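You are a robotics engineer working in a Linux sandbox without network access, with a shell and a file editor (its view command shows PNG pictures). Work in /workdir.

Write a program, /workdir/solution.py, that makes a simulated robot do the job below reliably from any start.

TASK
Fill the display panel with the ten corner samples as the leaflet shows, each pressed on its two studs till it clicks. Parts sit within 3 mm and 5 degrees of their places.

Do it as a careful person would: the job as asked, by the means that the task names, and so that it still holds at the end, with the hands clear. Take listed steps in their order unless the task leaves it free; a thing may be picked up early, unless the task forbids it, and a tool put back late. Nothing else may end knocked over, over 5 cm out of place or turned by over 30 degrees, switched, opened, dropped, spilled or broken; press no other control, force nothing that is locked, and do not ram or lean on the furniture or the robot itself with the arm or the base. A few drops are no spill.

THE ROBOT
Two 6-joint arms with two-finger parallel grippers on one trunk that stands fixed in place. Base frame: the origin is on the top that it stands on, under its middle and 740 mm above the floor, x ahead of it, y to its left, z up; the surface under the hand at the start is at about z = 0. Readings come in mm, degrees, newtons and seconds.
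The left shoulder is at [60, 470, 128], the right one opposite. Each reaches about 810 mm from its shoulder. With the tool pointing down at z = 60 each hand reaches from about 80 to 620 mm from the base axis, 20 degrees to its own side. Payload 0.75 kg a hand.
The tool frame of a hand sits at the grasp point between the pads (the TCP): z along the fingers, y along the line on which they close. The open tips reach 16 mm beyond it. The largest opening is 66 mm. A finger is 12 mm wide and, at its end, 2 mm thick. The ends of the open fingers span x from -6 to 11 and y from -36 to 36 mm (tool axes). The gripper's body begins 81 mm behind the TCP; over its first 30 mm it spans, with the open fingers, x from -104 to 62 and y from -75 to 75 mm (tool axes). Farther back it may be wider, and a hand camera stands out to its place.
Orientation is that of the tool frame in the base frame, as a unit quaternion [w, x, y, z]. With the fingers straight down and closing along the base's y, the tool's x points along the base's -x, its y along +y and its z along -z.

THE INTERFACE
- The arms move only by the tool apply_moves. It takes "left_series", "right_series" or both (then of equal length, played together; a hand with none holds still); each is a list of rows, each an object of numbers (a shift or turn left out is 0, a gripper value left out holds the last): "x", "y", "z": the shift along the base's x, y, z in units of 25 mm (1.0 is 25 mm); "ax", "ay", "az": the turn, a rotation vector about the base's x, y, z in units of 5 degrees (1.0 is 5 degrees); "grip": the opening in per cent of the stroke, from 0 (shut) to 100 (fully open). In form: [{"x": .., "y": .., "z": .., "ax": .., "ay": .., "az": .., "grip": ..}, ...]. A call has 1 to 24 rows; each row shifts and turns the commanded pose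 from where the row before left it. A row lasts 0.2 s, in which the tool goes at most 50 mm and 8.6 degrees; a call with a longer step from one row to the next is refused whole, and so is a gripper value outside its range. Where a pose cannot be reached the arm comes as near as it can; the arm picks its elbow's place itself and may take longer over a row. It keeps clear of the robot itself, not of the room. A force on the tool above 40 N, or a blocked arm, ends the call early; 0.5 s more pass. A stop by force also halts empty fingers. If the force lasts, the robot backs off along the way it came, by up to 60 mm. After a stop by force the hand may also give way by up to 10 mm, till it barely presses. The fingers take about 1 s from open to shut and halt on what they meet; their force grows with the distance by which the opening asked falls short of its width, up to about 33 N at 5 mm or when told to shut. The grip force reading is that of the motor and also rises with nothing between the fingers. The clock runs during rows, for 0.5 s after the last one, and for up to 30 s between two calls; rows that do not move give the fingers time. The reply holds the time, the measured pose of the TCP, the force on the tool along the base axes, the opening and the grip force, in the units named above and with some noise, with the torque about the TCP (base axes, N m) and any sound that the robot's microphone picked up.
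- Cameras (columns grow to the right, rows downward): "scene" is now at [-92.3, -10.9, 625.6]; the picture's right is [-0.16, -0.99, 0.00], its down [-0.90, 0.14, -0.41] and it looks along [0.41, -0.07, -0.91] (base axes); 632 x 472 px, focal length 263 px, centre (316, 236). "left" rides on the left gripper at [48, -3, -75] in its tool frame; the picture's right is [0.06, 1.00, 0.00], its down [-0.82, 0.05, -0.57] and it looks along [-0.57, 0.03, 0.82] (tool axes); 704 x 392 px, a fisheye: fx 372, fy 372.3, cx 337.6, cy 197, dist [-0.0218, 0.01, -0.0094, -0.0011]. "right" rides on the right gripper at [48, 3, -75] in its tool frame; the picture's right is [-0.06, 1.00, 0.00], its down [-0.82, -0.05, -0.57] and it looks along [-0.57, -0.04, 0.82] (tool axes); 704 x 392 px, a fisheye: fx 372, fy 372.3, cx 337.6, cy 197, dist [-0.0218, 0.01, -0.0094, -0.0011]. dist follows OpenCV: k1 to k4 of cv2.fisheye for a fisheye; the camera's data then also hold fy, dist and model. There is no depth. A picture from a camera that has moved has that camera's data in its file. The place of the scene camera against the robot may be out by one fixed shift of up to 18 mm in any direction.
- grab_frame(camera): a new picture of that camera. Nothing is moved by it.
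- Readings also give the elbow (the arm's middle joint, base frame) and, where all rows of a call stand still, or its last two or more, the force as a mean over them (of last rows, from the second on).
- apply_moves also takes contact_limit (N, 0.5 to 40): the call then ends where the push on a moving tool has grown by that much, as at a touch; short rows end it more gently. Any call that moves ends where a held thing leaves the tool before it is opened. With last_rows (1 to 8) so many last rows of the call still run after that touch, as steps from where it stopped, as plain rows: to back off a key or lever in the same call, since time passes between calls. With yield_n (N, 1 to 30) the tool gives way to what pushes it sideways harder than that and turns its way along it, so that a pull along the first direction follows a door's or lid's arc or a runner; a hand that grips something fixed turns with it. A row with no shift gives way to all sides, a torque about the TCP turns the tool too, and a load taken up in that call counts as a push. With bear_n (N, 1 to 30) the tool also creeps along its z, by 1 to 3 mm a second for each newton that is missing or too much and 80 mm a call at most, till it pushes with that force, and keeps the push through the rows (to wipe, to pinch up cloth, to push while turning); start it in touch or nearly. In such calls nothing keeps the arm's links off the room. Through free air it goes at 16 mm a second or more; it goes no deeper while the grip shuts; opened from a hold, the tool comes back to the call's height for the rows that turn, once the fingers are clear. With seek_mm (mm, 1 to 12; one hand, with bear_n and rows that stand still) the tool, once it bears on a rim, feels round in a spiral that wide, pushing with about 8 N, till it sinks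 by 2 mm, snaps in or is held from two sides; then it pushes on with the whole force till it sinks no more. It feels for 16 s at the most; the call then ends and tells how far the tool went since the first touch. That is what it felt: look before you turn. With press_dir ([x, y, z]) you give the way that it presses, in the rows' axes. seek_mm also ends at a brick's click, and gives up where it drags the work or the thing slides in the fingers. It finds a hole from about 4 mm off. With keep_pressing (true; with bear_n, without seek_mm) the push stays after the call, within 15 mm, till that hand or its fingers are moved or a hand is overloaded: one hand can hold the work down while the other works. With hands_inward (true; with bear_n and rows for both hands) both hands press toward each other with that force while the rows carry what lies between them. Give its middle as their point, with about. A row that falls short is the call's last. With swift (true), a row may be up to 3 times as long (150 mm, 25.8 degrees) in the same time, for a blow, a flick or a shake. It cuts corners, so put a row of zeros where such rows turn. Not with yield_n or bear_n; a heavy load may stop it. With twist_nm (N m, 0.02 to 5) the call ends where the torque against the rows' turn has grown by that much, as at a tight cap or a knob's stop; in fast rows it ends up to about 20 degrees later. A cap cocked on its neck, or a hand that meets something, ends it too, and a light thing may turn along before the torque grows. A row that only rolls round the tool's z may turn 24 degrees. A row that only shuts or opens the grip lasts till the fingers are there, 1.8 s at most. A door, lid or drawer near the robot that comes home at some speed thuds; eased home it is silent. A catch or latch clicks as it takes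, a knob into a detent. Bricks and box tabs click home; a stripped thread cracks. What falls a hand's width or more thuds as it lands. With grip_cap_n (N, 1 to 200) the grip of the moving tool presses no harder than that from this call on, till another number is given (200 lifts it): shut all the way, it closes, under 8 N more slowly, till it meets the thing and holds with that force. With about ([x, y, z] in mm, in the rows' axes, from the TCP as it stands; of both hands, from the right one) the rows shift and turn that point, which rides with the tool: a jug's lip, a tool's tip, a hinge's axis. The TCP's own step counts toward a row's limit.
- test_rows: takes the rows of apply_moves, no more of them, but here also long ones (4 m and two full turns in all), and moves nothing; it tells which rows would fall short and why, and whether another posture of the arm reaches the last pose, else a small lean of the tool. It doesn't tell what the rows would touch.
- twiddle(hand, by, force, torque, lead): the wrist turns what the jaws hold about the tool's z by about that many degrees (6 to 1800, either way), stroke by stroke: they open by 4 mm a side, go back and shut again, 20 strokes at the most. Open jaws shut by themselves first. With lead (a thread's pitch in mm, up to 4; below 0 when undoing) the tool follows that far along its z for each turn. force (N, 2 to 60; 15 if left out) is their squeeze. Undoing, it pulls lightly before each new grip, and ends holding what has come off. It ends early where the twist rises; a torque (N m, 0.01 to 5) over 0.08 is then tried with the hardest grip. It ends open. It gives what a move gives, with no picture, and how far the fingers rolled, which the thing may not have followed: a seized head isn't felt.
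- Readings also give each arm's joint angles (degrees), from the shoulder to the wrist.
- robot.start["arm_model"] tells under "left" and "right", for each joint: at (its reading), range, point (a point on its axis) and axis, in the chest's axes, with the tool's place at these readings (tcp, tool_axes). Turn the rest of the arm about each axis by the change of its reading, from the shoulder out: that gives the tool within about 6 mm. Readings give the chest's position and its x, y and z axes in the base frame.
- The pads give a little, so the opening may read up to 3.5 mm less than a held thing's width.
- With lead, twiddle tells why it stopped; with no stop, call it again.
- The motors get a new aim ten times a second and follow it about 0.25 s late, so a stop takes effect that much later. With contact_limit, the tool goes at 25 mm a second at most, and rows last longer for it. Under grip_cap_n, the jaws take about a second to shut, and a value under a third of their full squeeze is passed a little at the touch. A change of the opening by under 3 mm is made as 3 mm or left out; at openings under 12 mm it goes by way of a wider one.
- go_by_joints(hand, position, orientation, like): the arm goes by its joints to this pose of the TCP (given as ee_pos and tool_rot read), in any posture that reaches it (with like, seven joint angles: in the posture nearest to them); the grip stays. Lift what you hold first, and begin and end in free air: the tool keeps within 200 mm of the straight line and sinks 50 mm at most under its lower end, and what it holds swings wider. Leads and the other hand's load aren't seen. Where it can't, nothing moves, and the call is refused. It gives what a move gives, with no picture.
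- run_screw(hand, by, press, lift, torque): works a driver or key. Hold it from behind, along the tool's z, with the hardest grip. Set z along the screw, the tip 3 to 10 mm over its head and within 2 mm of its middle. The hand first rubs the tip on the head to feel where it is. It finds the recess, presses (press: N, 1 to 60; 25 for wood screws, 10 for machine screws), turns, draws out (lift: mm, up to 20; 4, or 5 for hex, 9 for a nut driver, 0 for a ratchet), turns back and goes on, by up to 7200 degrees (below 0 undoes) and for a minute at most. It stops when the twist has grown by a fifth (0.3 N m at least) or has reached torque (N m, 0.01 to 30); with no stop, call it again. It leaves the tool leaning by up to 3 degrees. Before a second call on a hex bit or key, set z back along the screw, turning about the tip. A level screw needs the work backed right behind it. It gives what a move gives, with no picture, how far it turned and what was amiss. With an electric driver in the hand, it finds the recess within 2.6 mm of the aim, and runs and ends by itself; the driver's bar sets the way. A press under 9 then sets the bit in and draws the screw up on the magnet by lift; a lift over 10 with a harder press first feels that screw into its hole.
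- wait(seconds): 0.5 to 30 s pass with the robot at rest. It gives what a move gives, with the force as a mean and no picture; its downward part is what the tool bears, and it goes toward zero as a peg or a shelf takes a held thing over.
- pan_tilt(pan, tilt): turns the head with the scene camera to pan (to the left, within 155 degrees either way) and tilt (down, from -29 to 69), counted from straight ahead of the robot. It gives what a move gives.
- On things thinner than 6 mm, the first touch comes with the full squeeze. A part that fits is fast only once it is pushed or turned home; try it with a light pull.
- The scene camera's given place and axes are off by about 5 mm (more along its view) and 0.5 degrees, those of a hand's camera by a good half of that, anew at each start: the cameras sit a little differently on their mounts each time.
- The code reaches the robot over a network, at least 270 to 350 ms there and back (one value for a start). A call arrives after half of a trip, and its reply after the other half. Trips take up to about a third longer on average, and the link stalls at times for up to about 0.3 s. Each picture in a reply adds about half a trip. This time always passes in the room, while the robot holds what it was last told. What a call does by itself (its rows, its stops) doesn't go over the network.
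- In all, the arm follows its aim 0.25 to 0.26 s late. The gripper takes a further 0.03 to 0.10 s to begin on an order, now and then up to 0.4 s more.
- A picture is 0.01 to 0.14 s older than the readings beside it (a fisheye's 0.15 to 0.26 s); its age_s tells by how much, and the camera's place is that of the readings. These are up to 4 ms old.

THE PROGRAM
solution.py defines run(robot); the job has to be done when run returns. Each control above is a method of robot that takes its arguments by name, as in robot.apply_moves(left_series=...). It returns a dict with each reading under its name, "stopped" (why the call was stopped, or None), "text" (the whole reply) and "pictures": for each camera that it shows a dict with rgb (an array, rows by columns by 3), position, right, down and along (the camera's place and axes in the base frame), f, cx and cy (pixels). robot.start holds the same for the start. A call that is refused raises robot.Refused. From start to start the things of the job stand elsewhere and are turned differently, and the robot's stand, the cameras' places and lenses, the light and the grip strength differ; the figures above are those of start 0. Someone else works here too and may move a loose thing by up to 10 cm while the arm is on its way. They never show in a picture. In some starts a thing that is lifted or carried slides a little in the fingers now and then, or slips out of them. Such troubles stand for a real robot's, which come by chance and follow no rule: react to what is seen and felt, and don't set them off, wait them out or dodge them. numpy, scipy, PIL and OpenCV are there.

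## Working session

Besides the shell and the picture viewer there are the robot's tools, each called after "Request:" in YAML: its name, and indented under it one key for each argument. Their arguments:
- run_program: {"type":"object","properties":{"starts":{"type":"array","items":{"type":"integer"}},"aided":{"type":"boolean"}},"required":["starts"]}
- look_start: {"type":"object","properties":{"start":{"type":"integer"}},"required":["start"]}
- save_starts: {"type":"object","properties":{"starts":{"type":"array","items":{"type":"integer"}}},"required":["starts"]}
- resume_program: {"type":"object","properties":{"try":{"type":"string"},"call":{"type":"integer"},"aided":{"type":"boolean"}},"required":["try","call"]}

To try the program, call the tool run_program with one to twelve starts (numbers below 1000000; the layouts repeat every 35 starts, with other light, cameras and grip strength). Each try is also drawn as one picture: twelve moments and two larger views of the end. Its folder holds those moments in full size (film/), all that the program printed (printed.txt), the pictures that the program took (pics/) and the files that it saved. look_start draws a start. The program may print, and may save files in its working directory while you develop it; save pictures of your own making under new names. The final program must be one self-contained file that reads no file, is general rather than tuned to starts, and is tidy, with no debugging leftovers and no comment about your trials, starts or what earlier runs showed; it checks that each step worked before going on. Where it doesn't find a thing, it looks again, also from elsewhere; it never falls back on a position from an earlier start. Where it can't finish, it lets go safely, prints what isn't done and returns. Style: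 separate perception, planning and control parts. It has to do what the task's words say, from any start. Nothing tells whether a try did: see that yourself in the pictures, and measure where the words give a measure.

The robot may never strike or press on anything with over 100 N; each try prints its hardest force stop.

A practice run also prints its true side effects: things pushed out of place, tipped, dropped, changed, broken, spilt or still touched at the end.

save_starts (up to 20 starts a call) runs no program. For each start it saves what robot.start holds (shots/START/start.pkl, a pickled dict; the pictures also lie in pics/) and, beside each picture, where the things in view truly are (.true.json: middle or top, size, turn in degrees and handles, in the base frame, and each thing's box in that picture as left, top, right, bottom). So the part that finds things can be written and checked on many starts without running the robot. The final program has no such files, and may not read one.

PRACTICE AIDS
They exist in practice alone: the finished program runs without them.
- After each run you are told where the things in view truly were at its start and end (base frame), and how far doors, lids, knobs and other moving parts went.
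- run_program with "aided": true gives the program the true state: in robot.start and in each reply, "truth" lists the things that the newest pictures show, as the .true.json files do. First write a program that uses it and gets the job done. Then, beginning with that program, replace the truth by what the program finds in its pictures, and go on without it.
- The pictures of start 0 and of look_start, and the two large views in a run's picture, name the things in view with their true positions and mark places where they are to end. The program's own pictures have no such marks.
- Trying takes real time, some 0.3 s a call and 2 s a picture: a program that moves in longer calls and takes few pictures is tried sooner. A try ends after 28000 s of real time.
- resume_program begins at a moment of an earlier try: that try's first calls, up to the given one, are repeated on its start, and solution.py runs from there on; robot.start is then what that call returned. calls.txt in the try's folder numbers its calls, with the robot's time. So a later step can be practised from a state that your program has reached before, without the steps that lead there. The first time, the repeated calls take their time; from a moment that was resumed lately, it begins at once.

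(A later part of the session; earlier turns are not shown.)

```bash
cd /workdir && cat src/a_geometry.py src/b_sample.py
```

```text
"""Fill the display panel with the ten corner samples, as the leaflet shows.

Lengths are in mm, angles in degrees, forces in N. A pose is a 4 x 4 matrix.
"Read" poses come from the motors; "true" poses are the calibrated ones.
"""
from contextlib import suppress
from copy import copy
from dataclasses import dataclass, field
from functools import partial
from itertools import product
from operator import itemgetter

import cv2
import numpy as np
from scipy import ndimage
from scipy.optimize import linprog
from scipy.spatial.transform import Rotation


# ======================================================================
# Geometry
# ======================================================================

def pose(position=(0, 0, 0), turn=(0, 0, 0)):
    """The pose with this position and this rotation vector."""
    matrix = np.eye(4)
    matrix[:3, :3] = cv2.Rodrigues(np.radians(np.asarray(turn, float)))[0]
    matrix[:3, 3] = position
    return matrix


def frame(axes, position):
    matrix = np.eye(4)
    matrix[:3, :3] = axes
    matrix[:3, 3] = position
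    return matrix


def flat_pose(x, y, z, yaw):
    return pose((x, y, z), (0, 0, yaw))


def invert(matrix):
    return frame(matrix[:3, :3].T, -matrix[:3, :3].T @ matrix[:3, 3])


def transform(matrix, points):
    return np.asarray(points) @ matrix[:3, :3].T + matrix[:3, 3]


def step_pose(step):
    """The pose of a step: three shifts and a rotation vector."""
    return pose(step[:3], step[3:])


def step_of(matrix):
    return np.r_[matrix[:3, 3], np.degrees(Rotation.from_matrix(matrix[:3, :3]).as_rotvec())]


def shifted(matrix, shift):
    return pose(shift) @ matrix


def raised(matrix, height):
    return shifted(matrix, (0, 0, height))


def yaw_of(matrix):
    return np.degrees(np.arctan2(matrix[1, 0], matrix[0, 0]))


def tilt_of(matrix):
    return np.degrees(np.arccos(np.clip(matrix[2, 2], -1, 1)))


def unit(vectors):
    return vectors / (np.linalg.norm(vectors, axis=-1, keepdims=True) + 1e-12)


def grid(*axes):
    """Every combination of the values on these axes, one a row."""
    return np.stack(np.meshgrid(*axes, indexing="ij"), -1).reshape(-1, len(axes)).astype(float)


def span(reach, step):
    """Evenly spaced values from -reach to reach, zero among them."""
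    count = int(round(reach / step))
    return np.arange(-count, count + 1) * float(step)


def jacobian(function, point, delta=1e-3):
    base = function(point)
    return np.stack([(function(point + delta * e) - base) / delta for e in np.eye(len(point))], 1)


def spread_about(pivot, spread):
    """The covariance of a thing's steps, when it shifts and turns by this much in a pivot's frame."""
    slopes = jacobian(lambda step: step_of(pivot @ step_pose(step) @ invert(pivot)), np.zeros(6))
    return slopes @ np.diag(spread) ** 2 @ slopes.T


class Linkage:
    """An arm's joints: waist, shoulder, elbow, forearm roll, wrist and tool roll."""

    USED = [0, 1, 3, 4, 5, 6]

    def __init__(self, model, chest):
        points = np.array(model["point"])
        upper = points[3] - points[1]
        self.shoulder = points[1] + chest
        self.upper = np.linalg.norm(upper)
        self.crank = np.degrees(np.arccos(upper[2] / self.upper)) - model["at"][1]
        self.fore = np.linalg.norm(points[5] - points[3])
        self.hand = np.linalg.norm(model["tcp"] - points[5])
        self.limits = np.array(model["range"])[self.USED]
        mirror = np.sign(model["axis"][0][2])
        self.signs = np.array([mirror, 1, 1, mirror, 1, mirror])

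    def chain(self, joints):
        """The tool's pose, a point on each joint's axis, and those axes."""
        waist = pose(self.shoulder, (0, 0, joints[0]))
        elbow = transform(waist @ pose(turn=(0, joints[1] + self.crank, 0)), (0, 0, self.upper))
        fore = frame(waist[:3, :3], elbow) @ pose(turn=(0, joints[1] + joints[2], 0))
        wrist = fore @ pose((0, 0, self.fore), (0, 0, joints[3])) @ pose(turn=(0, joints[4], 0))
        tool = wrist @ pose((0, 0, self.hand), (0, 0, joints[5]))
        points = np.array([self.shoulder, self.shoulder, elbow, elbow, wrist[:3, 3], wrist[:3, 3]])
        axes = np.array([waist[:3, 2], waist[:3, 1], waist[:3, 1], fore[:3, 2], wrist[:3, 1], tool[:3, 2]])
        return tool, points, axes

    def tool(self, joints):
        return self.chain(joints)[0]

    def joints(self, tool):
        """The joint angles of a tool pose; beyond reach the arm comes out stretched."""
        x, y, z = tool[:3, 3] - self.hand * tool[:3, 2] - self.shoulder
        cosine = (x * x + y * y + z * z - self.upper ** 2 - self.fore ** 2) / (2 * self.upper * self.fore)
        bend = np.arccos(np.clip(cosine, -1, 1))
        rise = np.arctan2(np.hypot(x, y), z)
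        rise -= np.arctan2(self.fore * np.sin(bend), self.upper + self.fore * np.cos(bend))
        waist, rise, bend = np.degrees([np.arctan2(y, x), rise, bend])
        rest = invert(pose(turn=(0, 0, waist)) @ pose(turn=(0, rise + bend, 0))) @ tool
        wrist = np.degrees([np.arctan2(rest[1, 2], rest[0, 2]), np.arccos(np.clip(rest[2, 2], -1, 1)),
                            np.arctan2(rest[2, 1], -rest[2, 0])])
        return np.r_[waist, rise - self.crank, bend + self.crank, wrist]

    def between(self, first, last, turn, shift):
        """Poses in steps of at most this turn and shift, on a straight line from one posture to another."""
        start, end = self.tool(first)[:3, 3], self.tool(last)[:3, 3]
        count = int(max(np.abs(last - first).max() // turn, np.linalg.norm(end - start) // shift)) + 1
        return [frame(self.tool(first + share * (last - first))[:3, :3], start + share * (end - start))
                for share in np.arange(1, count + 1) / count]

    def margin(self, joints):
        """The angle left to the nearest joint stop, or to a nearly stretched elbow."""
        stops = min((joints - self.limits[:, 0]).min(), (self.limits[:, 1] - joints).min())
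        return min(stops, joints[2] - self.crank - 24)

    def torques(self, joints, force, at=None):
        """The joint torques (N m) with which the arm exerts a force, at the TCP unless told."""
        tool, points, axes = self.chain(joints)
        levers = (tool[:3, 3] if at is None else at) - points
        return (np.cross(levers, force) * axes).sum(1) / 1000

    def loads(self, joints):
        """How the arm's own weight loads each joint, on a scale of about one."""
        tool, points, _ = self.chain(joints)
        arm = self.torques(joints, (0, 0, -2), points[4])
        hand = self.torques(joints, (0, 0, -5), tool[:3, 3])
        return np.r_[arm[:3], hand[3:]]


# ======================================================================
# Perception: the corner samples
# ======================================================================

LEG = 76.0
HOLES = np.array([(41.1, 9.1, 0), (9.1, 41.1, 0)])
REBATE = (3.0, 5.0)
PADS = pose((0, 0, 10))


def hole_offsets(place, reference):
    """Where a sample's holes lie from where they would at a reference place, in that place's frame."""
    return transform(invert(reference) @ place, HOLES) - HOLES


def apart(place, reference):
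    return np.abs(hole_offsets(place, reference)).max()


def swung(hold, angle):
    """A hold, the tool's pose in a sample's frame, after the sample has swung about the line between the pads."""
    return hold @ PADS @ pose(turn=(0, angle, 0)) @ invert(PADS)


class Moulding:
    """A mitred corner sample. Its frame lies at the foot of the outer corner, x and y along the legs.

    The crown is the top of its cross-section, from the outer side to the inner, as (inward, up).
    The colour is (brightness, red over green, green over blue), as logarithms against the panel's face.
    Its reverse is the same sample upside down; flip leads from the frame of either to that of the other.
    """

    # A crease that shows within this angle (in radians) of an outline merges with it.
    RESOLVED = 0.016

    def __init__(self, crown, colour, gloss=0.3, reverse=None):
        self.crown, self.colour = np.array(crown, float), np.array(colour)
        self.spread = np.r_[gloss, 0.05 + 0.16 * np.abs(self.colour[1:])]
        self.width, self.height = self.crown.max(0)
        step = self.width - REBATE[0]
        rebated = np.array([(0, 0), (step, 0), (step, REBATE[1]), (self.width, REBATE[1])])
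        self.foot = self.mirrored(reverse.crown) if reverse else rebated
        self.profile = np.vstack([self.foot[0], self.crown, self.foot[:0:-1]])
        self.sides = np.roll(self.profile, -1, 0) - self.profile
        self.normals = unit(self.sides)[:, ::-1] * (-1, 1)
        self.creased = (self.normals * np.roll(self.normals, 1, 0)).sum(1) < np.cos(np.radians(33))
        self.middle = np.array([LEG / 4 + self.width / 3, LEG / 4 + self.width / 3, self.height / 2])
        self.pieces = self.cut_up(margin=1.2)
        self.flip = pose((0, 0, self.height), 180 * unit(np.array([1, 1, 0])))
        self.reverse = reverse or Moulding(self.mirrored(self.foot), colour, gloss, self)

    def mirrored(self, line):
        return line * (1, -1) + (0, self.height)

    def cut_up(self, margin):
        """The corners of short convex pieces that together enclose the sample, with a margin."""
        section = self.profile + margin * np.sign(self.profile - self.profile.max(0) / 2)
        cuts = np.linspace(-margin, LEG + margin, 5)
        leg = np.array([[(x, *corner) for x in ends for corner in section] for ends in zip(cuts, cuts[1:])])
        leg[..., 0] = np.maximum(leg[..., 0], leg[..., 1])
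        return np.r_[leg, leg[..., [1, 0, 2]]]

    def turned(self, place, turn):
        return place @ pose(self.middle, turn) @ pose(-self.middle)

    def face_points(self):
        """Points along the top of both legs."""
        leg = grid(np.arange(14, LEG - 5, 4), self.width * np.array([0.3, 0.5, 0.7]), [self.height - 4])
        return np.r_[leg, leg[:, [1, 0, 2]]]

    def sole(self):
        """Points round the underside."""
        leg = grid(np.linspace(0, LEG, 20), (0, self.width - REBATE[0]), [0])
        return np.r_[leg, leg[:, [1, 0, 2]]]

    def unlikeness(self, colours):
        """How far colours are from this sample's, in units of what light and gloss do to it."""
        return np.linalg.norm((colours - self.colour) / self.spread, axis=-1)

    def has_colour(self, colour):
        nearest = min(other.unlikeness(colour) for other in MOULDINGS.values())
        return self.unlikeness(colour) < min(nearest + 1.3, 5.5)

    def hides(self, points, eye):
        """Whether the sample lies between these points and the eye, all in its own frame."""
        path = points[:, None] + unit(eye - points)[:, None] * np.r_[1:8, 8:50:2][:, None]
        x, y, z = path.transpose(2, 0, 1)
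        inward = np.minimum(x, y)
        inside = (inward >= 0) & (inward <= self.width) & (np.maximum(x, y) <= LEG)
        low, high = np.interp(inward, *self.foot.T), np.interp(inward, *self.crown.T)
        return (inside & (z > low + 0.12) & (z < high - 0.12)).any(1)

    def leg_edges(self, eye, spacing):
        """The edges of the leg along x that face the eye: points, tangents, and whether they outline it."""
        facing = ((eye[1:] - self.profile) * self.normals).sum(1) > 0
        outlines = facing != np.roll(facing, 1)
        sights = unit(self.profile - eye[1:])
        distinct = np.linalg.norm(sights[:, None] - sights[outlines], axis=2).min(1, initial=1) > self.RESOLVED
        edges = []
        for (inward, up), outline, shown in zip(self.profile, outlines, outlines | facing & self.creased & distinct):
            if shown:
                edges += [(x, inward, up, spacing / 3, 0, 0, outline) for x in np.arange(inward + 2, LEG - 1, spacing)]
        end_shown = eye[0] > LEG
        for corner, side, shown in zip(self.profile, self.sides, facing):
            count = int(np.linalg.norm(side) / spacing * 1.6 + 0.6)
            for share in (np.arange(count) + 0.5) / max(count, 1):
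                (inward, up), (across, rise) = corner + share * side, side / count / 3
                if shown or end_shown:
                    edges.append((LEG, inward, up, 0, across, rise, shown != end_shown))
                if shown and inward == 0 and eye[0] > 0:
                    edges.append((0, 0, up, 0, 0, rise, True))
        return np.array(edges).reshape(-1, 7)

    def edges(self, eye, spacing):
        """The edges that show from an eye: points, tangents and weights."""
        other_leg = self.leg_edges(eye[[1, 0, 2]], spacing)[:, [1, 0, 2, 4, 3, 5, 6]]
        edges = np.vstack([self.leg_edges(eye, spacing), other_leg])
        edges = edges[~self.hides(edges[:, :3], eye)]
        return edges[:, :3], edges[:, 3:6], 0.5 + 0.5 * edges[:, 6]


def flat_crown(width, height):
    return [(0, height - 1), (1, height), (width - 1, height), (width, height - 1)]


def round_crown(width, height):
    shares = np.array([0, 0.075, 0.15, 0.25, 0.37, 0.5, 0.63, 0.75, 0.85, 0.925, 1])
    return np.c_[width * shares, height * (0.69 + 0.31 * np.sin(np.pi * shares).clip(0) ** 0.56)]


def stepped_crown(width, height):
    return np.array([(0, 1), (0.335, 1), (0.335, 0.88), (0.66, 0.88), (0.66, 0.755), (1, 0.755)]) * (width, height)


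def scooped_crown(width, height):
    return np.array([(0, 0.91), (0.08, 1), (0.25, 0.98), (0.295, 0.92), (0.365, 0.835), (0.53, 0.75), (0.7, 0.725),
                     (0.815, 0.74), (0.9, 0.78), (1, 0.72)]) * (width, height)


MOULDINGS = {
    "blue": Moulding(stepped_crown(21, 18.6), (-0.71, -0.48, -0.66)),
    "gold": Moulding(scooped_crown(23, 20), (-0.61, 0.23, 0.77)),
    "silver": Moulding(round_crown(19, 17.2), (-0.25, -0.10, -0.11), gloss=0.5),
    "black": Moulding(flat_crown(18, 18), (-1.25, -0.04, -0.13), gloss=0.4),
    "brown": Moulding(scooped_crown(23, 20), (-0.67, 0.2, 0.02)),
    "red": Moulding(round_crown(20, 18), (-0.64, 0.96, -0.01)),
    "pink": Moulding(flat_crown(18, 17), (0.23, 0.26, -0.23)),
    "white": Moulding(stepped_crown(22, 18), (0.31, -0.05, -0.08)),
    "orange": Moulding(round_crown(21, 18), (-0.35, 0.48, 0.71)),
    "green": Moulding(scooped_crown(20, 18), (-0.65, -0.6, 0.31)),
}


class SampleView:
    """Finds a sample, lying or held, in one picture of a hand's camera."""

    REACHES = (6, 4, 2.5, 2)

    def __init__(self, picture, moulding):
        self.picture, self.moulding = picture, moulding
        self.edges = EdgeView(picture, spacing=2.5, shrink=2, blur=2.6)
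        self.fit = None

    def keep_best(self, starts, covariance, is_possible=lambda placed: True):
        fits = [self.edges.fit(self.moulding, start, covariance(start), self.REACHES) for start in starts]
        self.fit = max(fits + [self.fit] * bool(self.fit),
                       key=lambda fit: fit.support * min(fit.count, 70) * is_possible(fit.placed))

    def found(self, least):
        return self.fit.support > least and self.fit.count > 45

    def evidence(self):
        """How much the fitted outline stands out from the edges that any picture has by chance."""
        picture, placed = self.picture, self.fit.placed
        points, tangents, weights = self.moulding.edges(invert(placed)[:3, 3], 2.5)
        outline = (weights == 1) & picture.shows(transform(placed, points))
        matches = match_edges(picture, placed, points[outline], tangents[outline], 2)
        return (matches.weights * (np.abs(matches.errors(picture, placed)) < 1.2) - 0.45).sum()

    def accepted(self, camera, guess):
        """The place that was found, or None; the farther from the guess, the better it has to fit."""
        place = camera @ self.fit.placed
        return place if self.found(np.interp(apart(place, guess), (10, 25), (0.5, 0.72))) else None

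    def lying(self, camera, guess, reach, turn, rests):
        """The sample's place near a guess, or None. rests(place) gives the ways in which it may rest there."""
        back, moulding, place = invert(camera), self.moulding, guess

        def covariance(placed):
            sway = (1.2, 0.7, 0.7) if tilt_of(camera @ placed) < 0.5 else (2.5, 3, 3)
            return spread_about(pose(moulding.middle), (3, 3, *sway, 3))

        def as_high(rest):
            return raised(rest, np.clip(transform(place - rest, moulding.middle)[2], -4, 4))

        for near, angle, count in ((reach, turn, 5), (4, 3, 3)):
            ways = [as_high(rest) for rest in rests(place)] + [place] * bool(tilt_of(place) > 2)
            poses = [back @ moulding.turned(way, (0, 0, yaw)) for way in ways for yaw in span(angle, 3)]
            shifts = grid(span(near, 2), span(near, 2), [0]) @ back[:3, :3].T
            self.keep_best([placed for _, placed in self.edges.search(moulding, poses, shifts, count)], covariance)
            place = camera @ self.fit.placed
        return self.accepted(camera, guess)

    def tumbled(self, camera, guess, is_possible):
        """The sample's place near a guess, or None, when it may lean on anything in any way."""
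        back, moulding = invert(camera), self.moulding
        covariance = spread_about(pose(moulding.middle), (5, 5, 5, 8, 8, 5))
        place = flat_pose(*transform(guess, moulding.middle), yaw_of(guess)) @ pose(-moulding.middle)
        coarse = EdgeView(self.picture, spacing=2.5, shrink=3, blur=4.5)
        stages = [(coarse, 3, 33, 21, 24, 18), (self.edges, 1.25, 7.5, 9, 15, 7.5), (self.edges, 1, 5, 7, 8, 4)]
        for view, step, reach, rise, tilt, turn in stages:
            turns = grid(span(tilt, 4 * step), span(tilt, 4 * step), span(turn, 2 * step))
            poses = [back @ moulding.turned(place, turn) for turn in turns if np.hypot(*turn[:2]) < 1.2 * tilt]
            sight = camera[:3, 3] - transform(place, moulding.middle)
            ways = np.array([(1, 0, 0), (0, 1, 0), sight / sight[2]]) @ back[:3, :3].T
            shifts = grid(span(reach, step), span(reach, step), span(rise, 2.3 * step)) @ ways
            self.keep_best([placed for _, placed in view.search(moulding, poses, shifts, 12)],
                           lambda _: covariance, lambda placed: is_possible(camera @ placed))
            place = camera @ self.fit.placed
        return self.accepted(camera, guess) if is_possible(place) else None

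    def offered(self, camera, guess):
        """The sample's place near a guess, or None, when the other hand holds it up."""
        place = self.tumbled(invert(guess) @ camera, np.eye(4), lambda _: True)
        return None if place is None else guess @ place

    def anywhere(self, camera, guess, white):
        """Roughly where the sample lies in a wide circle round a guess, turned any way; or None."""
        back, moulding, starts, found = invert(camera), self.moulding, [], []
        coarse = EdgeView(self.picture, spacing=2.5, shrink=3, blur=4.5)
        covariance = spread_about(pose(moulding.middle), (5, 5, 8, 8, 8, 5))
        middle = transform(guess, moulding.middle) * (1, 1, 0)
        poses = [back @ flat_pose(*middle, yaw) @ pose(-moulding.middle) for yaw in range(0, 360, 6)]
        for tile in grid(span(70, 70), span(70, 70), (17, 33)):
            shifts = (tile + grid(span(36, 3), span(36, 3), [0])) @ back[:3, :3].T
            starts += coarse.search(moulding, poses, shifts, 4)
        for _, start in sorted(starts, key=lambda pair: -pair[0])[:40]:
            self.fit = self.edges.fit(moulding, start, covariance, (9, 6, 4, 2))
            if self.found(0.5) and self.has_own_colour(white):
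                found.append((self.evidence(), camera @ self.fit.placed))
        return max(found, key=itemgetter(0))[1] if found else None

    def held(self, mount, hold):
        """A held sample's pose in the camera's frame, or None; it is looked for round its last hold."""
        tool, covariance = invert(mount), spread_about(hold @ PADS, (4, 1.5, 4, 1.5, 4, 1.0))
        for reach, turn, least in ((3, 3, 0.85), (12, 15, 0.8), (21, 39, 0.62)):
            poses = [tool @ invert(swung(hold, pitch)) for pitch in span(turn, 1.5)]
            shifts = grid(span(reach, 1 + reach / 20), span(1.5, 1.5), span(reach * 0.8, 1.5)) @ tool[:3, :3].T
            starts = self.edges.search(self.moulding, poses, shifts, 3 if reach < 5 else 7)
            self.keep_best([placed for _, placed in starts], lambda _: covariance)
            if self.found(least):
                return self.fit.placed
        return None

    def has_own_colour(self, white):
        """Whether each leg that shows has the sample's colour."""
        legs = np.split(transform(self.fit.placed, self.moulding.face_points()), 2)
        legs = [points[self.picture.shows(points)] for points in legs]
        colours = [np.median(self.picture.colours(points), 0) - white for points in legs if len(points) > 5]
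        return bool(colours) and all(self.moulding.has_colour(colour) for colour in colours)
```

```bash
cd /workdir && cat src/e_job.py
```

```text
# ======================================================================
# The job
# ======================================================================

class Job:
    """Takes the samples in the leaflet's order and presses each on its studs."""

    ATTEMPTS, TRIES_WITH_HOLD = 14, 2
    PLAIN, FAINT = 25, 14
    SWING = 8
    HEAD_VIEWS = [(0, 58), (-25, 52), (25, 52), (0, 68)]
    PANEL_VIEWS = [((-65, 25, 145), 0, 0), ((45, 70, 75), -135, 0), ((-95, 50, 65), -45, -15)]

    def __init__(self, robot):
        self.link = Link(robot)
        arms = self.link.arms
        mounts = {side: invert(arm.read) @ Picture(robot.start["pictures"][side]).camera for side, arm in arms.items()}
        self.calibration = Calibration({side: arm.linkage for side, arm in arms.items()}, mounts)
        self.samples = [Sample(*step) for step in LEAFLET]
        self.planner = Planner(self.calibration, self.samples)
        self.hands = {side: Hand(arm, self.planner) for side, arm in arms.items()}
        self.head_error = np.eye(4)
        self.head_view = None
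        self.snaps_before = self.pops_before = self.tries_with_hold = 0

    def seated(self):
        return [(sample.moulding, sample.seat) for sample in self.samples if sample.seated]

    def seat_of(self, sample):
        return self.calibration.panel() @ sample.seat

    def holder(self):
        return next((hand for hand in self.hands.values() if hand.sample), None)

    def clicked(self):
        """Whether one more sample is home than when listening began."""
        return self.link.snaps - self.snaps_before > self.link.pops - self.pops_before

    def listen_anew(self):
        self.snaps_before, self.pops_before = self.link.snaps, self.link.pops

    def make_way_for(self, hand):
        for other in self.hands.values():
            if other is not hand:
                other.park()

    # ---- Getting to know the table ----

    def look_over_table(self, view):
        if view != self.head_view:
            self.link.call("pan_tilt", pan=view[0], tilt=view[1])
            self.head_view = view
        return Survey(self.link.picture("scene"))

    def prepare(self):
        """Find the panel and the board, and calibrate both arms and the head's camera on the panel."""
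        for view in self.HEAD_VIEWS:
            survey = self.look_over_table(view)
            placed = survey.panel(survey.picture.camera)
            if placed is not None:
                break
        else:
            raise Setback("the panel is not in sight")
        self.calibration.place_panel(survey.picture.camera @ placed, 12, 0.5)
        panel = self.calibration.panel()
        board = invert(panel) @ survey.board(panel @ invert(placed), panel)
        self.planner.board = panel @ board
        for hand in self.hands.values():
            self.calibrate(hand)
        self.planner.board = self.calibration.panel() @ board
        self.head_error = self.calibration.panel() @ invert(survey.picture.camera @ placed)

    def calibrate(self, hand):
        self.make_way_for(hand)
        seen = 0
        for (x, y, z), yaw, lean in 2 * self.PANEL_VIEWS:
            above = self.calibration.panel() @ flat_pose(x, y * hand.outward, z, yaw * hand.outward)
            hand.go(above @ pose(turn=(0, 180 - lean, 0)), opening=STROKE)
            picture = self.link.picture(hand.side)
            self.calibration.observe_fingers(hand.side, picture, hand.arm.width)
            picture.cover_fingers(self.calibration.mount(hand.side), hand.arm.width)
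            fit = self.calibration.observe(hand.side, picture)
            if fit:
                seen, hand.white = seen + 1, PanelView(picture, fit.placed).face_colour()
            if seen == len(self.PANEL_VIEWS):
                return
        raise Setback(f"the {hand.side} camera doesn't find the panel")

    def follow_panel(self, survey):
        """See in a picture of the head's camera whether the panel has been moved; whether it is in sight."""
        camera = self.head_error @ survey.picture.camera
        placed = survey.panel(camera, self.seated())
        if placed is None:
            return False
        if np.abs(step_of(invert(camera @ placed) @ self.calibration.panel())[[0, 1, 5]] / (8, 8, 2)).max() > 1:
            self.calibration.place_panel(camera @ placed, 4, 1)
        return True

    def find_panel(self):
        self.make_way_for(None)
        self.calibration.doubt_panel(3, 0.6)
        if not any(self.follow_panel(self.look_over_table(view)) for view in self.HEAD_VIEWS):
            raise Setback("the panel is not in sight")

    def survey(self, wanted):
        """With both arms aside, find the loose samples, until the wanted one is among them.

        The head's camera may miss a sample or mistake it, so every other search begins at its last sure place.
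        """
        self.make_way_for(None)
        for view in self.HEAD_VIEWS:
            survey = self.look_over_table(view)
            self.follow_panel(survey)
            camera = self.head_error @ survey.picture.camera
            if self.planner.leaflet is None:
                self.planner.leaflet = survey.leaflet(camera, self.planner.board)
            room = self.planner.room()
            white = PanelView(survey.picture, invert(camera) @ self.calibration.panel(), self.seated()).face_colour()
            names = [sample.name for sample in self.samples if not sample.seated]
            sightings = survey.samples(camera, self.planner.board, white, names, lambda at: room.distances(at) > 5)
            self.planner.assign(sightings, camera[:3, 3])
            if wanted.sure_place is not None and wanted.setbacks % 2 == 0:
                wanted.place = wanted.sure_place
                return
            if wanted.place is not None:
                wanted.place = self.planner.rests(wanted, wanted.place)[0]
                return
        wanted.false_places.clear()
        raise Setback("it is not in sight")

    # ---- Taking a sample ----

    def choose_grasp(self, sample):
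        for grasp in self.planner.grasps(sample, sample.place)[:8]:
            hand, tool = self.hands[grasp.side], sample.place @ grasp.hold
            self.make_way_for(hand)
            if hand.arm.reaches(hand.route(self.planner.viewpoint(tool), 95) + [hand.read(tool)]):
                sample.tried_grasps.append(grasp)
                return hand, grasp.hold
        sample.false_places.append(sample.place)
        raise Setback("no grasp reaches it")

    def measure(self, hand, picture, sample, guess, reach, turn):
        """The evidence for a sample near a guess, in a picture of the hand's camera, and its place there."""
        view, camera = SampleView(picture, sample.moulding), self.calibration.camera(hand.side, picture)
        place = view.lying(camera, guess, reach, turn, partial(self.planner.rests, sample))
        if sample.setbacks and reach > 10 and not view.found(0.9):
            place = view.tumbled(camera, guess, partial(self.planner.is_above_ground, sample))
        if place is None or not view.has_own_colour(hand.white):
            return -np.inf, None
        return view.evidence(), place

    def find_lying(self, hand, sample):
        """Measure a sample's place from its viewpoint; if it doesn't show plainly there, look round from farther up."""
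        evidence, place = self.measure(hand, hand.look(), sample, sample.place, 20, 18)
        if evidence < self.PLAIN:
            sample.false_places.append(sample.place)
            hand.move(hand.tool @ pose((12, 0, -30)))
            picture = hand.look()
            found = [(evidence, place), self.measure(hand, picture, sample, sample.place, 32, 30)]
            camera = self.calibration.camera(hand.side, picture)
            rough = SampleView(picture, sample.moulding).anywhere(camera, sample.place, hand.white)
            if rough is not None:
                found.append(self.measure(hand, picture, sample, rough, 20, 18))
            evidence, place = max(found, key=itemgetter(0))
        if evidence < self.FAINT - 2 * sample.setbacks:
            raise Setback("it isn't where it was seen")
        sample.place = place
        if evidence >= self.PLAIN:
            sample.sure_place = place

    def approach(self, sample):
        """Bring a hand over the sample, with a grasp that suits the sample's measured place."""
        for _ in range(3):
            hand, hold = self.choose_grasp(sample)
            guess = sample.place
            opening = self.planner.viewing_opening(sample, hand.side, guess @ hold)
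            hand.go(self.planner.viewpoint(guess @ hold), opening=opening)
            self.find_lying(hand, sample)
            as_expected = apart(sample.place, guess) < 35 and hand.is_near(sample.place @ hold)
            if as_expected and self.planner.can_take(sample, hand.side, hold):
                return hand, hold
        sample.false_places.append(sample.place)
        raise Setback("no grasp suits it")

    def take(self, sample):
        """Pick the sample up, unless it sits on its studs, and measure how it lies in the fingers."""
        hand, hold = self.approach(sample)
        at_seat = apart(sample.place, self.seat_of(sample)) < 6
        if at_seat and not sample.stubborn and (self.clicked() or self.sits_on_studs(hand, sample)):
            return
        above = pose((0, 0, 22)) @ hold
        hand.move(sample.place @ above, opening=sample.taking_opening)
        hand.settle(sample.place @ above, 2.5, 4, 2)
        _, place = self.measure(hand, hand.look(), sample, sample.place, 6, 3)
        if place is None:
            raise Setback("it has gone from under the hand")
        sample.place = place
        hand.reach_down(sample.place @ hold)
        hand.grip(sample)
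        tool, hold = hand.tool, hand.hold
        hand.rise(30)
        if at_seat:
            self.listen_anew()
        sample.stubborn, sample.false_places, self.tries_with_hold = False, [], 0
        self.check_lift(hand, tool, hold)
        sample.tried_grasps = []

    def check_lift(self, hand, tool, hold):
        """A sample that has swung since the tool gripped it would drag or fall, so it is put back."""
        try:
            self.measure_hold(hand)
            if abs(step_of(invert(hold) @ hand.hold)[4]) > self.SWING:
                raise Setback("it has swung in the fingers")
        except Setback:
            hand.lay_down(tool)
            raise

    def measure_hold(self, hand):
        """Update how the sample lies in the fingers; gives the picture with the sample marked as hidden.

        One that is gripped but out of sight has swung, and is taken to hang from the pads.
        """
        picture, moulding = hand.look(), hand.sample.moulding
        placed = SampleView(picture, moulding).held(self.calibration.mount(hand.side), hand.hold)
        if placed is None or not hand.grips:
            hand.hold, self.tries_with_hold = hanging(moulding, hand.hold, hand.tool), self.TRIES_WITH_HOLD
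            raise Setback("it isn't seen in the fingers")
        hand.in_view = placed
        return picture.without([(moulding, placed)])

    def carry(self, hand, place, hold):
        """Carry the sample to just above a place."""
        over = raised(place, self.planner.carry_height() - place[2, 3]) @ hold
        hand.go(over, height=over[2, 3])

    def put_down(self, hand):
        """Lay the held sample on a free part of the board, which turns it level if it hangs."""
        hold = laying_hold(hand.hold)
        place = self.planner.spare_place(hand.sample, hand.side, hold)
        self.carry(hand, place, hold)
        hand.hold = hold
        hand.lay_down(place @ hold)

    def turn_over(self, giver):
        """Pass the sample to the other hand, which takes it from the other side."""
        self.tries_with_hold += 1
        taker, = (hand for hand in self.hands.values() if hand is not giver)
        sample, reverse = giver.sample, giver.sample.moulding.reverse
        place, hold = self.planner.meeting(sample, giver.side, giver.hold, taker.side)
        giver.go(place @ reverse.flip @ giver.hold, height=Planner.MEETING[2])
        self.measure_hold(giver)
        place = giver.tool @ invert(giver.hold) @ reverse.flip
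        try:
            taker.go(drawn_back(place @ hold, 60) @ pose((15, 0, 0)), height=Planner.MEETING[2], opening=STROKE)
            place = self.measure_offered(taker, reverse, place)
            taker.move(drawn_back(place @ hold, 25), opening=sample.taking_opening)
            taker.settle(drawn_back(place @ hold, 25), 2.5, 2.5, 2)
            sample.place = self.measure_offered(taker, reverse, place)
            taker.reach_down(sample.place @ hold)
            taker.grip(sample)
            giver.sample, sample.upside_down, self.tries_with_hold = None, not sample.upside_down, 0
        finally:
            empty = taker if giver.sample else giver
            empty.back_off()
            empty.park()
        self.measure_hold(taker)

    def measure_offered(self, hand, moulding, guess):
        picture = hand.look()
        place = SampleView(picture, moulding).offered(self.calibration.camera(hand.side, picture), guess)
        if place is None:
            raise Setback("it isn't seen in the other hand")
        return place

    def get_hold(self, sample):
        """The hand that has come to hold the sample so that it can seat it; None if it sits on its studs."""
        if not sample.held:
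            if sample.place is None:
                self.survey(sample)
            self.take(sample)
        for _ in range(5):
            hand, sound = self.holder(), self.tries_with_hold < self.TRIES_WITH_HOLD
            if hand and sound and sample.upside_down:
                self.turn_over(hand)
            elif hand and not (sound and self.planner.can_seat(sample, hand.side, hand.hold)):
                self.put_down(hand)
                self.take(sample)
            else:
                return hand
        raise Setback("no hold suits its seat")

    # ---- Seating a sample ----

    def sight_holes(self, hand):
        """From one picture: how high the held sample's holes are over the panel."""
        def in_free_air(panel):
            return transform(invert(panel) @ hand.in_view, HOLES)[:, 2].min() > STUD_HEIGHT + 1

        picture = self.measure_hold(hand)
        fit = self.calibration.observe(hand.side, picture, self.seated(), in_free_air)
        if not fit:
            raise Setback("the panel isn't where it was")
        return hole_offsets(hand.in_view, fit.placed @ hand.sample.seat)

    def has_sunk(self, hand):
        offsets = self.sight_holes(hand)
        return offsets[:, 2].max() < 3 and np.abs(offsets[:, :2]).max() < 2.5

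    def at_seat(self, hand, height):
        return raised(self.seat_of(hand.sample), height) @ hand.hold

    def set_on_studs(self, hand):
        """Line the holes up over the studs and lower the sample until it sits on them."""
        self.tries_with_hold += 1
        self.carry(hand, self.seat_of(hand.sample), hand.hold)
        self.sight_holes(hand)
        for _ in range(3):
            hand.move(self.at_seat(hand, 13), pace=12)
            hand.settle(self.at_seat(hand, 12), 1.2, 4, 2)
            if self.has_sunk(hand):
                return
            hand.settle(self.at_seat(hand, 9), 0.8, 3.5, 3)
            hand.lower_onto(self.at_seat(hand, 1))
            if self.has_sunk(hand):
                return
            hand.seek()
            if self.clicked() or self.has_sunk(hand):
                return
            hand.rise(15)
            self.calibration.doubt_panel(1.5, 0.3)
        raise Setback("it doesn't go on its studs")

    def sits_on_studs(self, hand, sample):
        """Whether the hand's camera, looking down, sees the sample sit on its studs."""
        self.calibration.doubt_panel(1, 0.2)
        picture = hand.look()
        expected = invert(self.calibration.camera(hand.side, picture)) @ self.seat_of(sample)
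        self.calibration.observe(hand.side, picture.without([(sample.moulding, expected)]), self.seated())
        camera, seat = self.calibration.camera(hand.side, picture), self.seat_of(sample)
        place = SampleView(picture, sample.moulding).lying(camera, seat, 8, 6, lambda guess: [raised(seat, 1)])
        return place is not None and apart(place, seat) < (6 if self.clicked() else 3.8)

    def press_with_fingertips(self, sample):
        """Press the sample home with a fingertip over each stud."""
        side, top = self.planner.pressing_pose(sample, {side: hand.arm.joints[5] for side, hand in self.hands.items()})
        hand = self.hands[side]
        self.make_way_for(hand)
        hand.go(raised(top, 18), height=top[2, 3] + 25, opening=PRESS_OPENING)
        hand.settle(raised(top, 12), 1.5, 7, 3)
        hand.push(top, 4)
        hand.press(top, 30)
        hand.ease_off()
        hand.rise(35)
        if not self.sits_on_studs(hand, sample):
            raise Setback("it has come off its studs")

    def press_home(self, sample):
        """Press a sample that sits on its studs till it has clicked; after a pop, its neighbours too."""
        neighbours = [other for other in self.samples if other.seated and self.link.pops > self.pops_before]
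        neighbours.sort(key=lambda other: apart(other.seat, sample.seat))
        for loose in (sample, *neighbours[:3], sample):
            if not self.clicked():
                self.press_with_fingertips(loose)
        if not self.clicked():
            sample.stubborn = True
            raise Setback("it doesn't click")

    def mount(self, sample):
        """One attempt at a sample, from wherever it is to its click."""
        hand = self.get_hold(sample)
        if hand:
            self.set_on_studs(hand)
            if not self.clicked():
                hand.press(hand.tool, 27, give=3)
            hand.release()
            sample.place = self.seat_of(sample)
            if not self.sits_on_studs(hand, sample):
                raise Setback("it doesn't sit on its studs")
        self.press_home(sample)
        sample.seated = True

    # ---- The whole job ----

    def get_clear(self):
        """Lift the hands out of whatever they touch, keeping a sample that is still held."""
        for hand in self.hands.values():
            if not hand.grips:
                hand.forget_sample()
            if not hand.sample and hand.tool[2, 3] < 70:
                hand.release()
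            if hand.tool[2, 3] < 75:
                hand.ease_off()
                hand.rise(80 - hand.tool[2, 3])

    def recover(self, sample):
        """After a setback: get clear, and find out anew where things are."""
        sample.setbacks += 1
        self.get_clear()
        if sample.held:
            self.find_panel()
        else:
            self.survey(sample)

    def persist(self, subject, step, recovery):
        """Try a step until it works; whether it did."""
        for attempt in range(self.ATTEMPTS):
            try:
                if attempt:
                    recovery()
                step()
                return True
            except (Setback, ValueError) as setback:
                print(f"{subject}: {setback}.")
        return False

    def withdraw(self):
        self.get_clear()
        if self.holder():
            self.put_down(self.holder())
        self.make_way_for(None)

    def do(self):
        if self.persist("Getting ready", self.prepare, self.get_clear):
            for sample in self.samples:
                self.listen_anew()
                step, recovery = partial(self.mount, sample), partial(self.recover, sample)
                if not self.persist(f"The {sample.name} sample", step, recovery):
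                    break
        if self.planner.board is not None:
            self.persist("Withdrawing", self.withdraw, self.get_clear)


def run(robot):
    job = Job(robot)
    job.do()
    missing = [sample.name for sample in job.samples if not sample.seated]
    print(f"Not on the panel: {', '.join(missing)}." if missing else "All ten samples have clicked onto the panel.")
```

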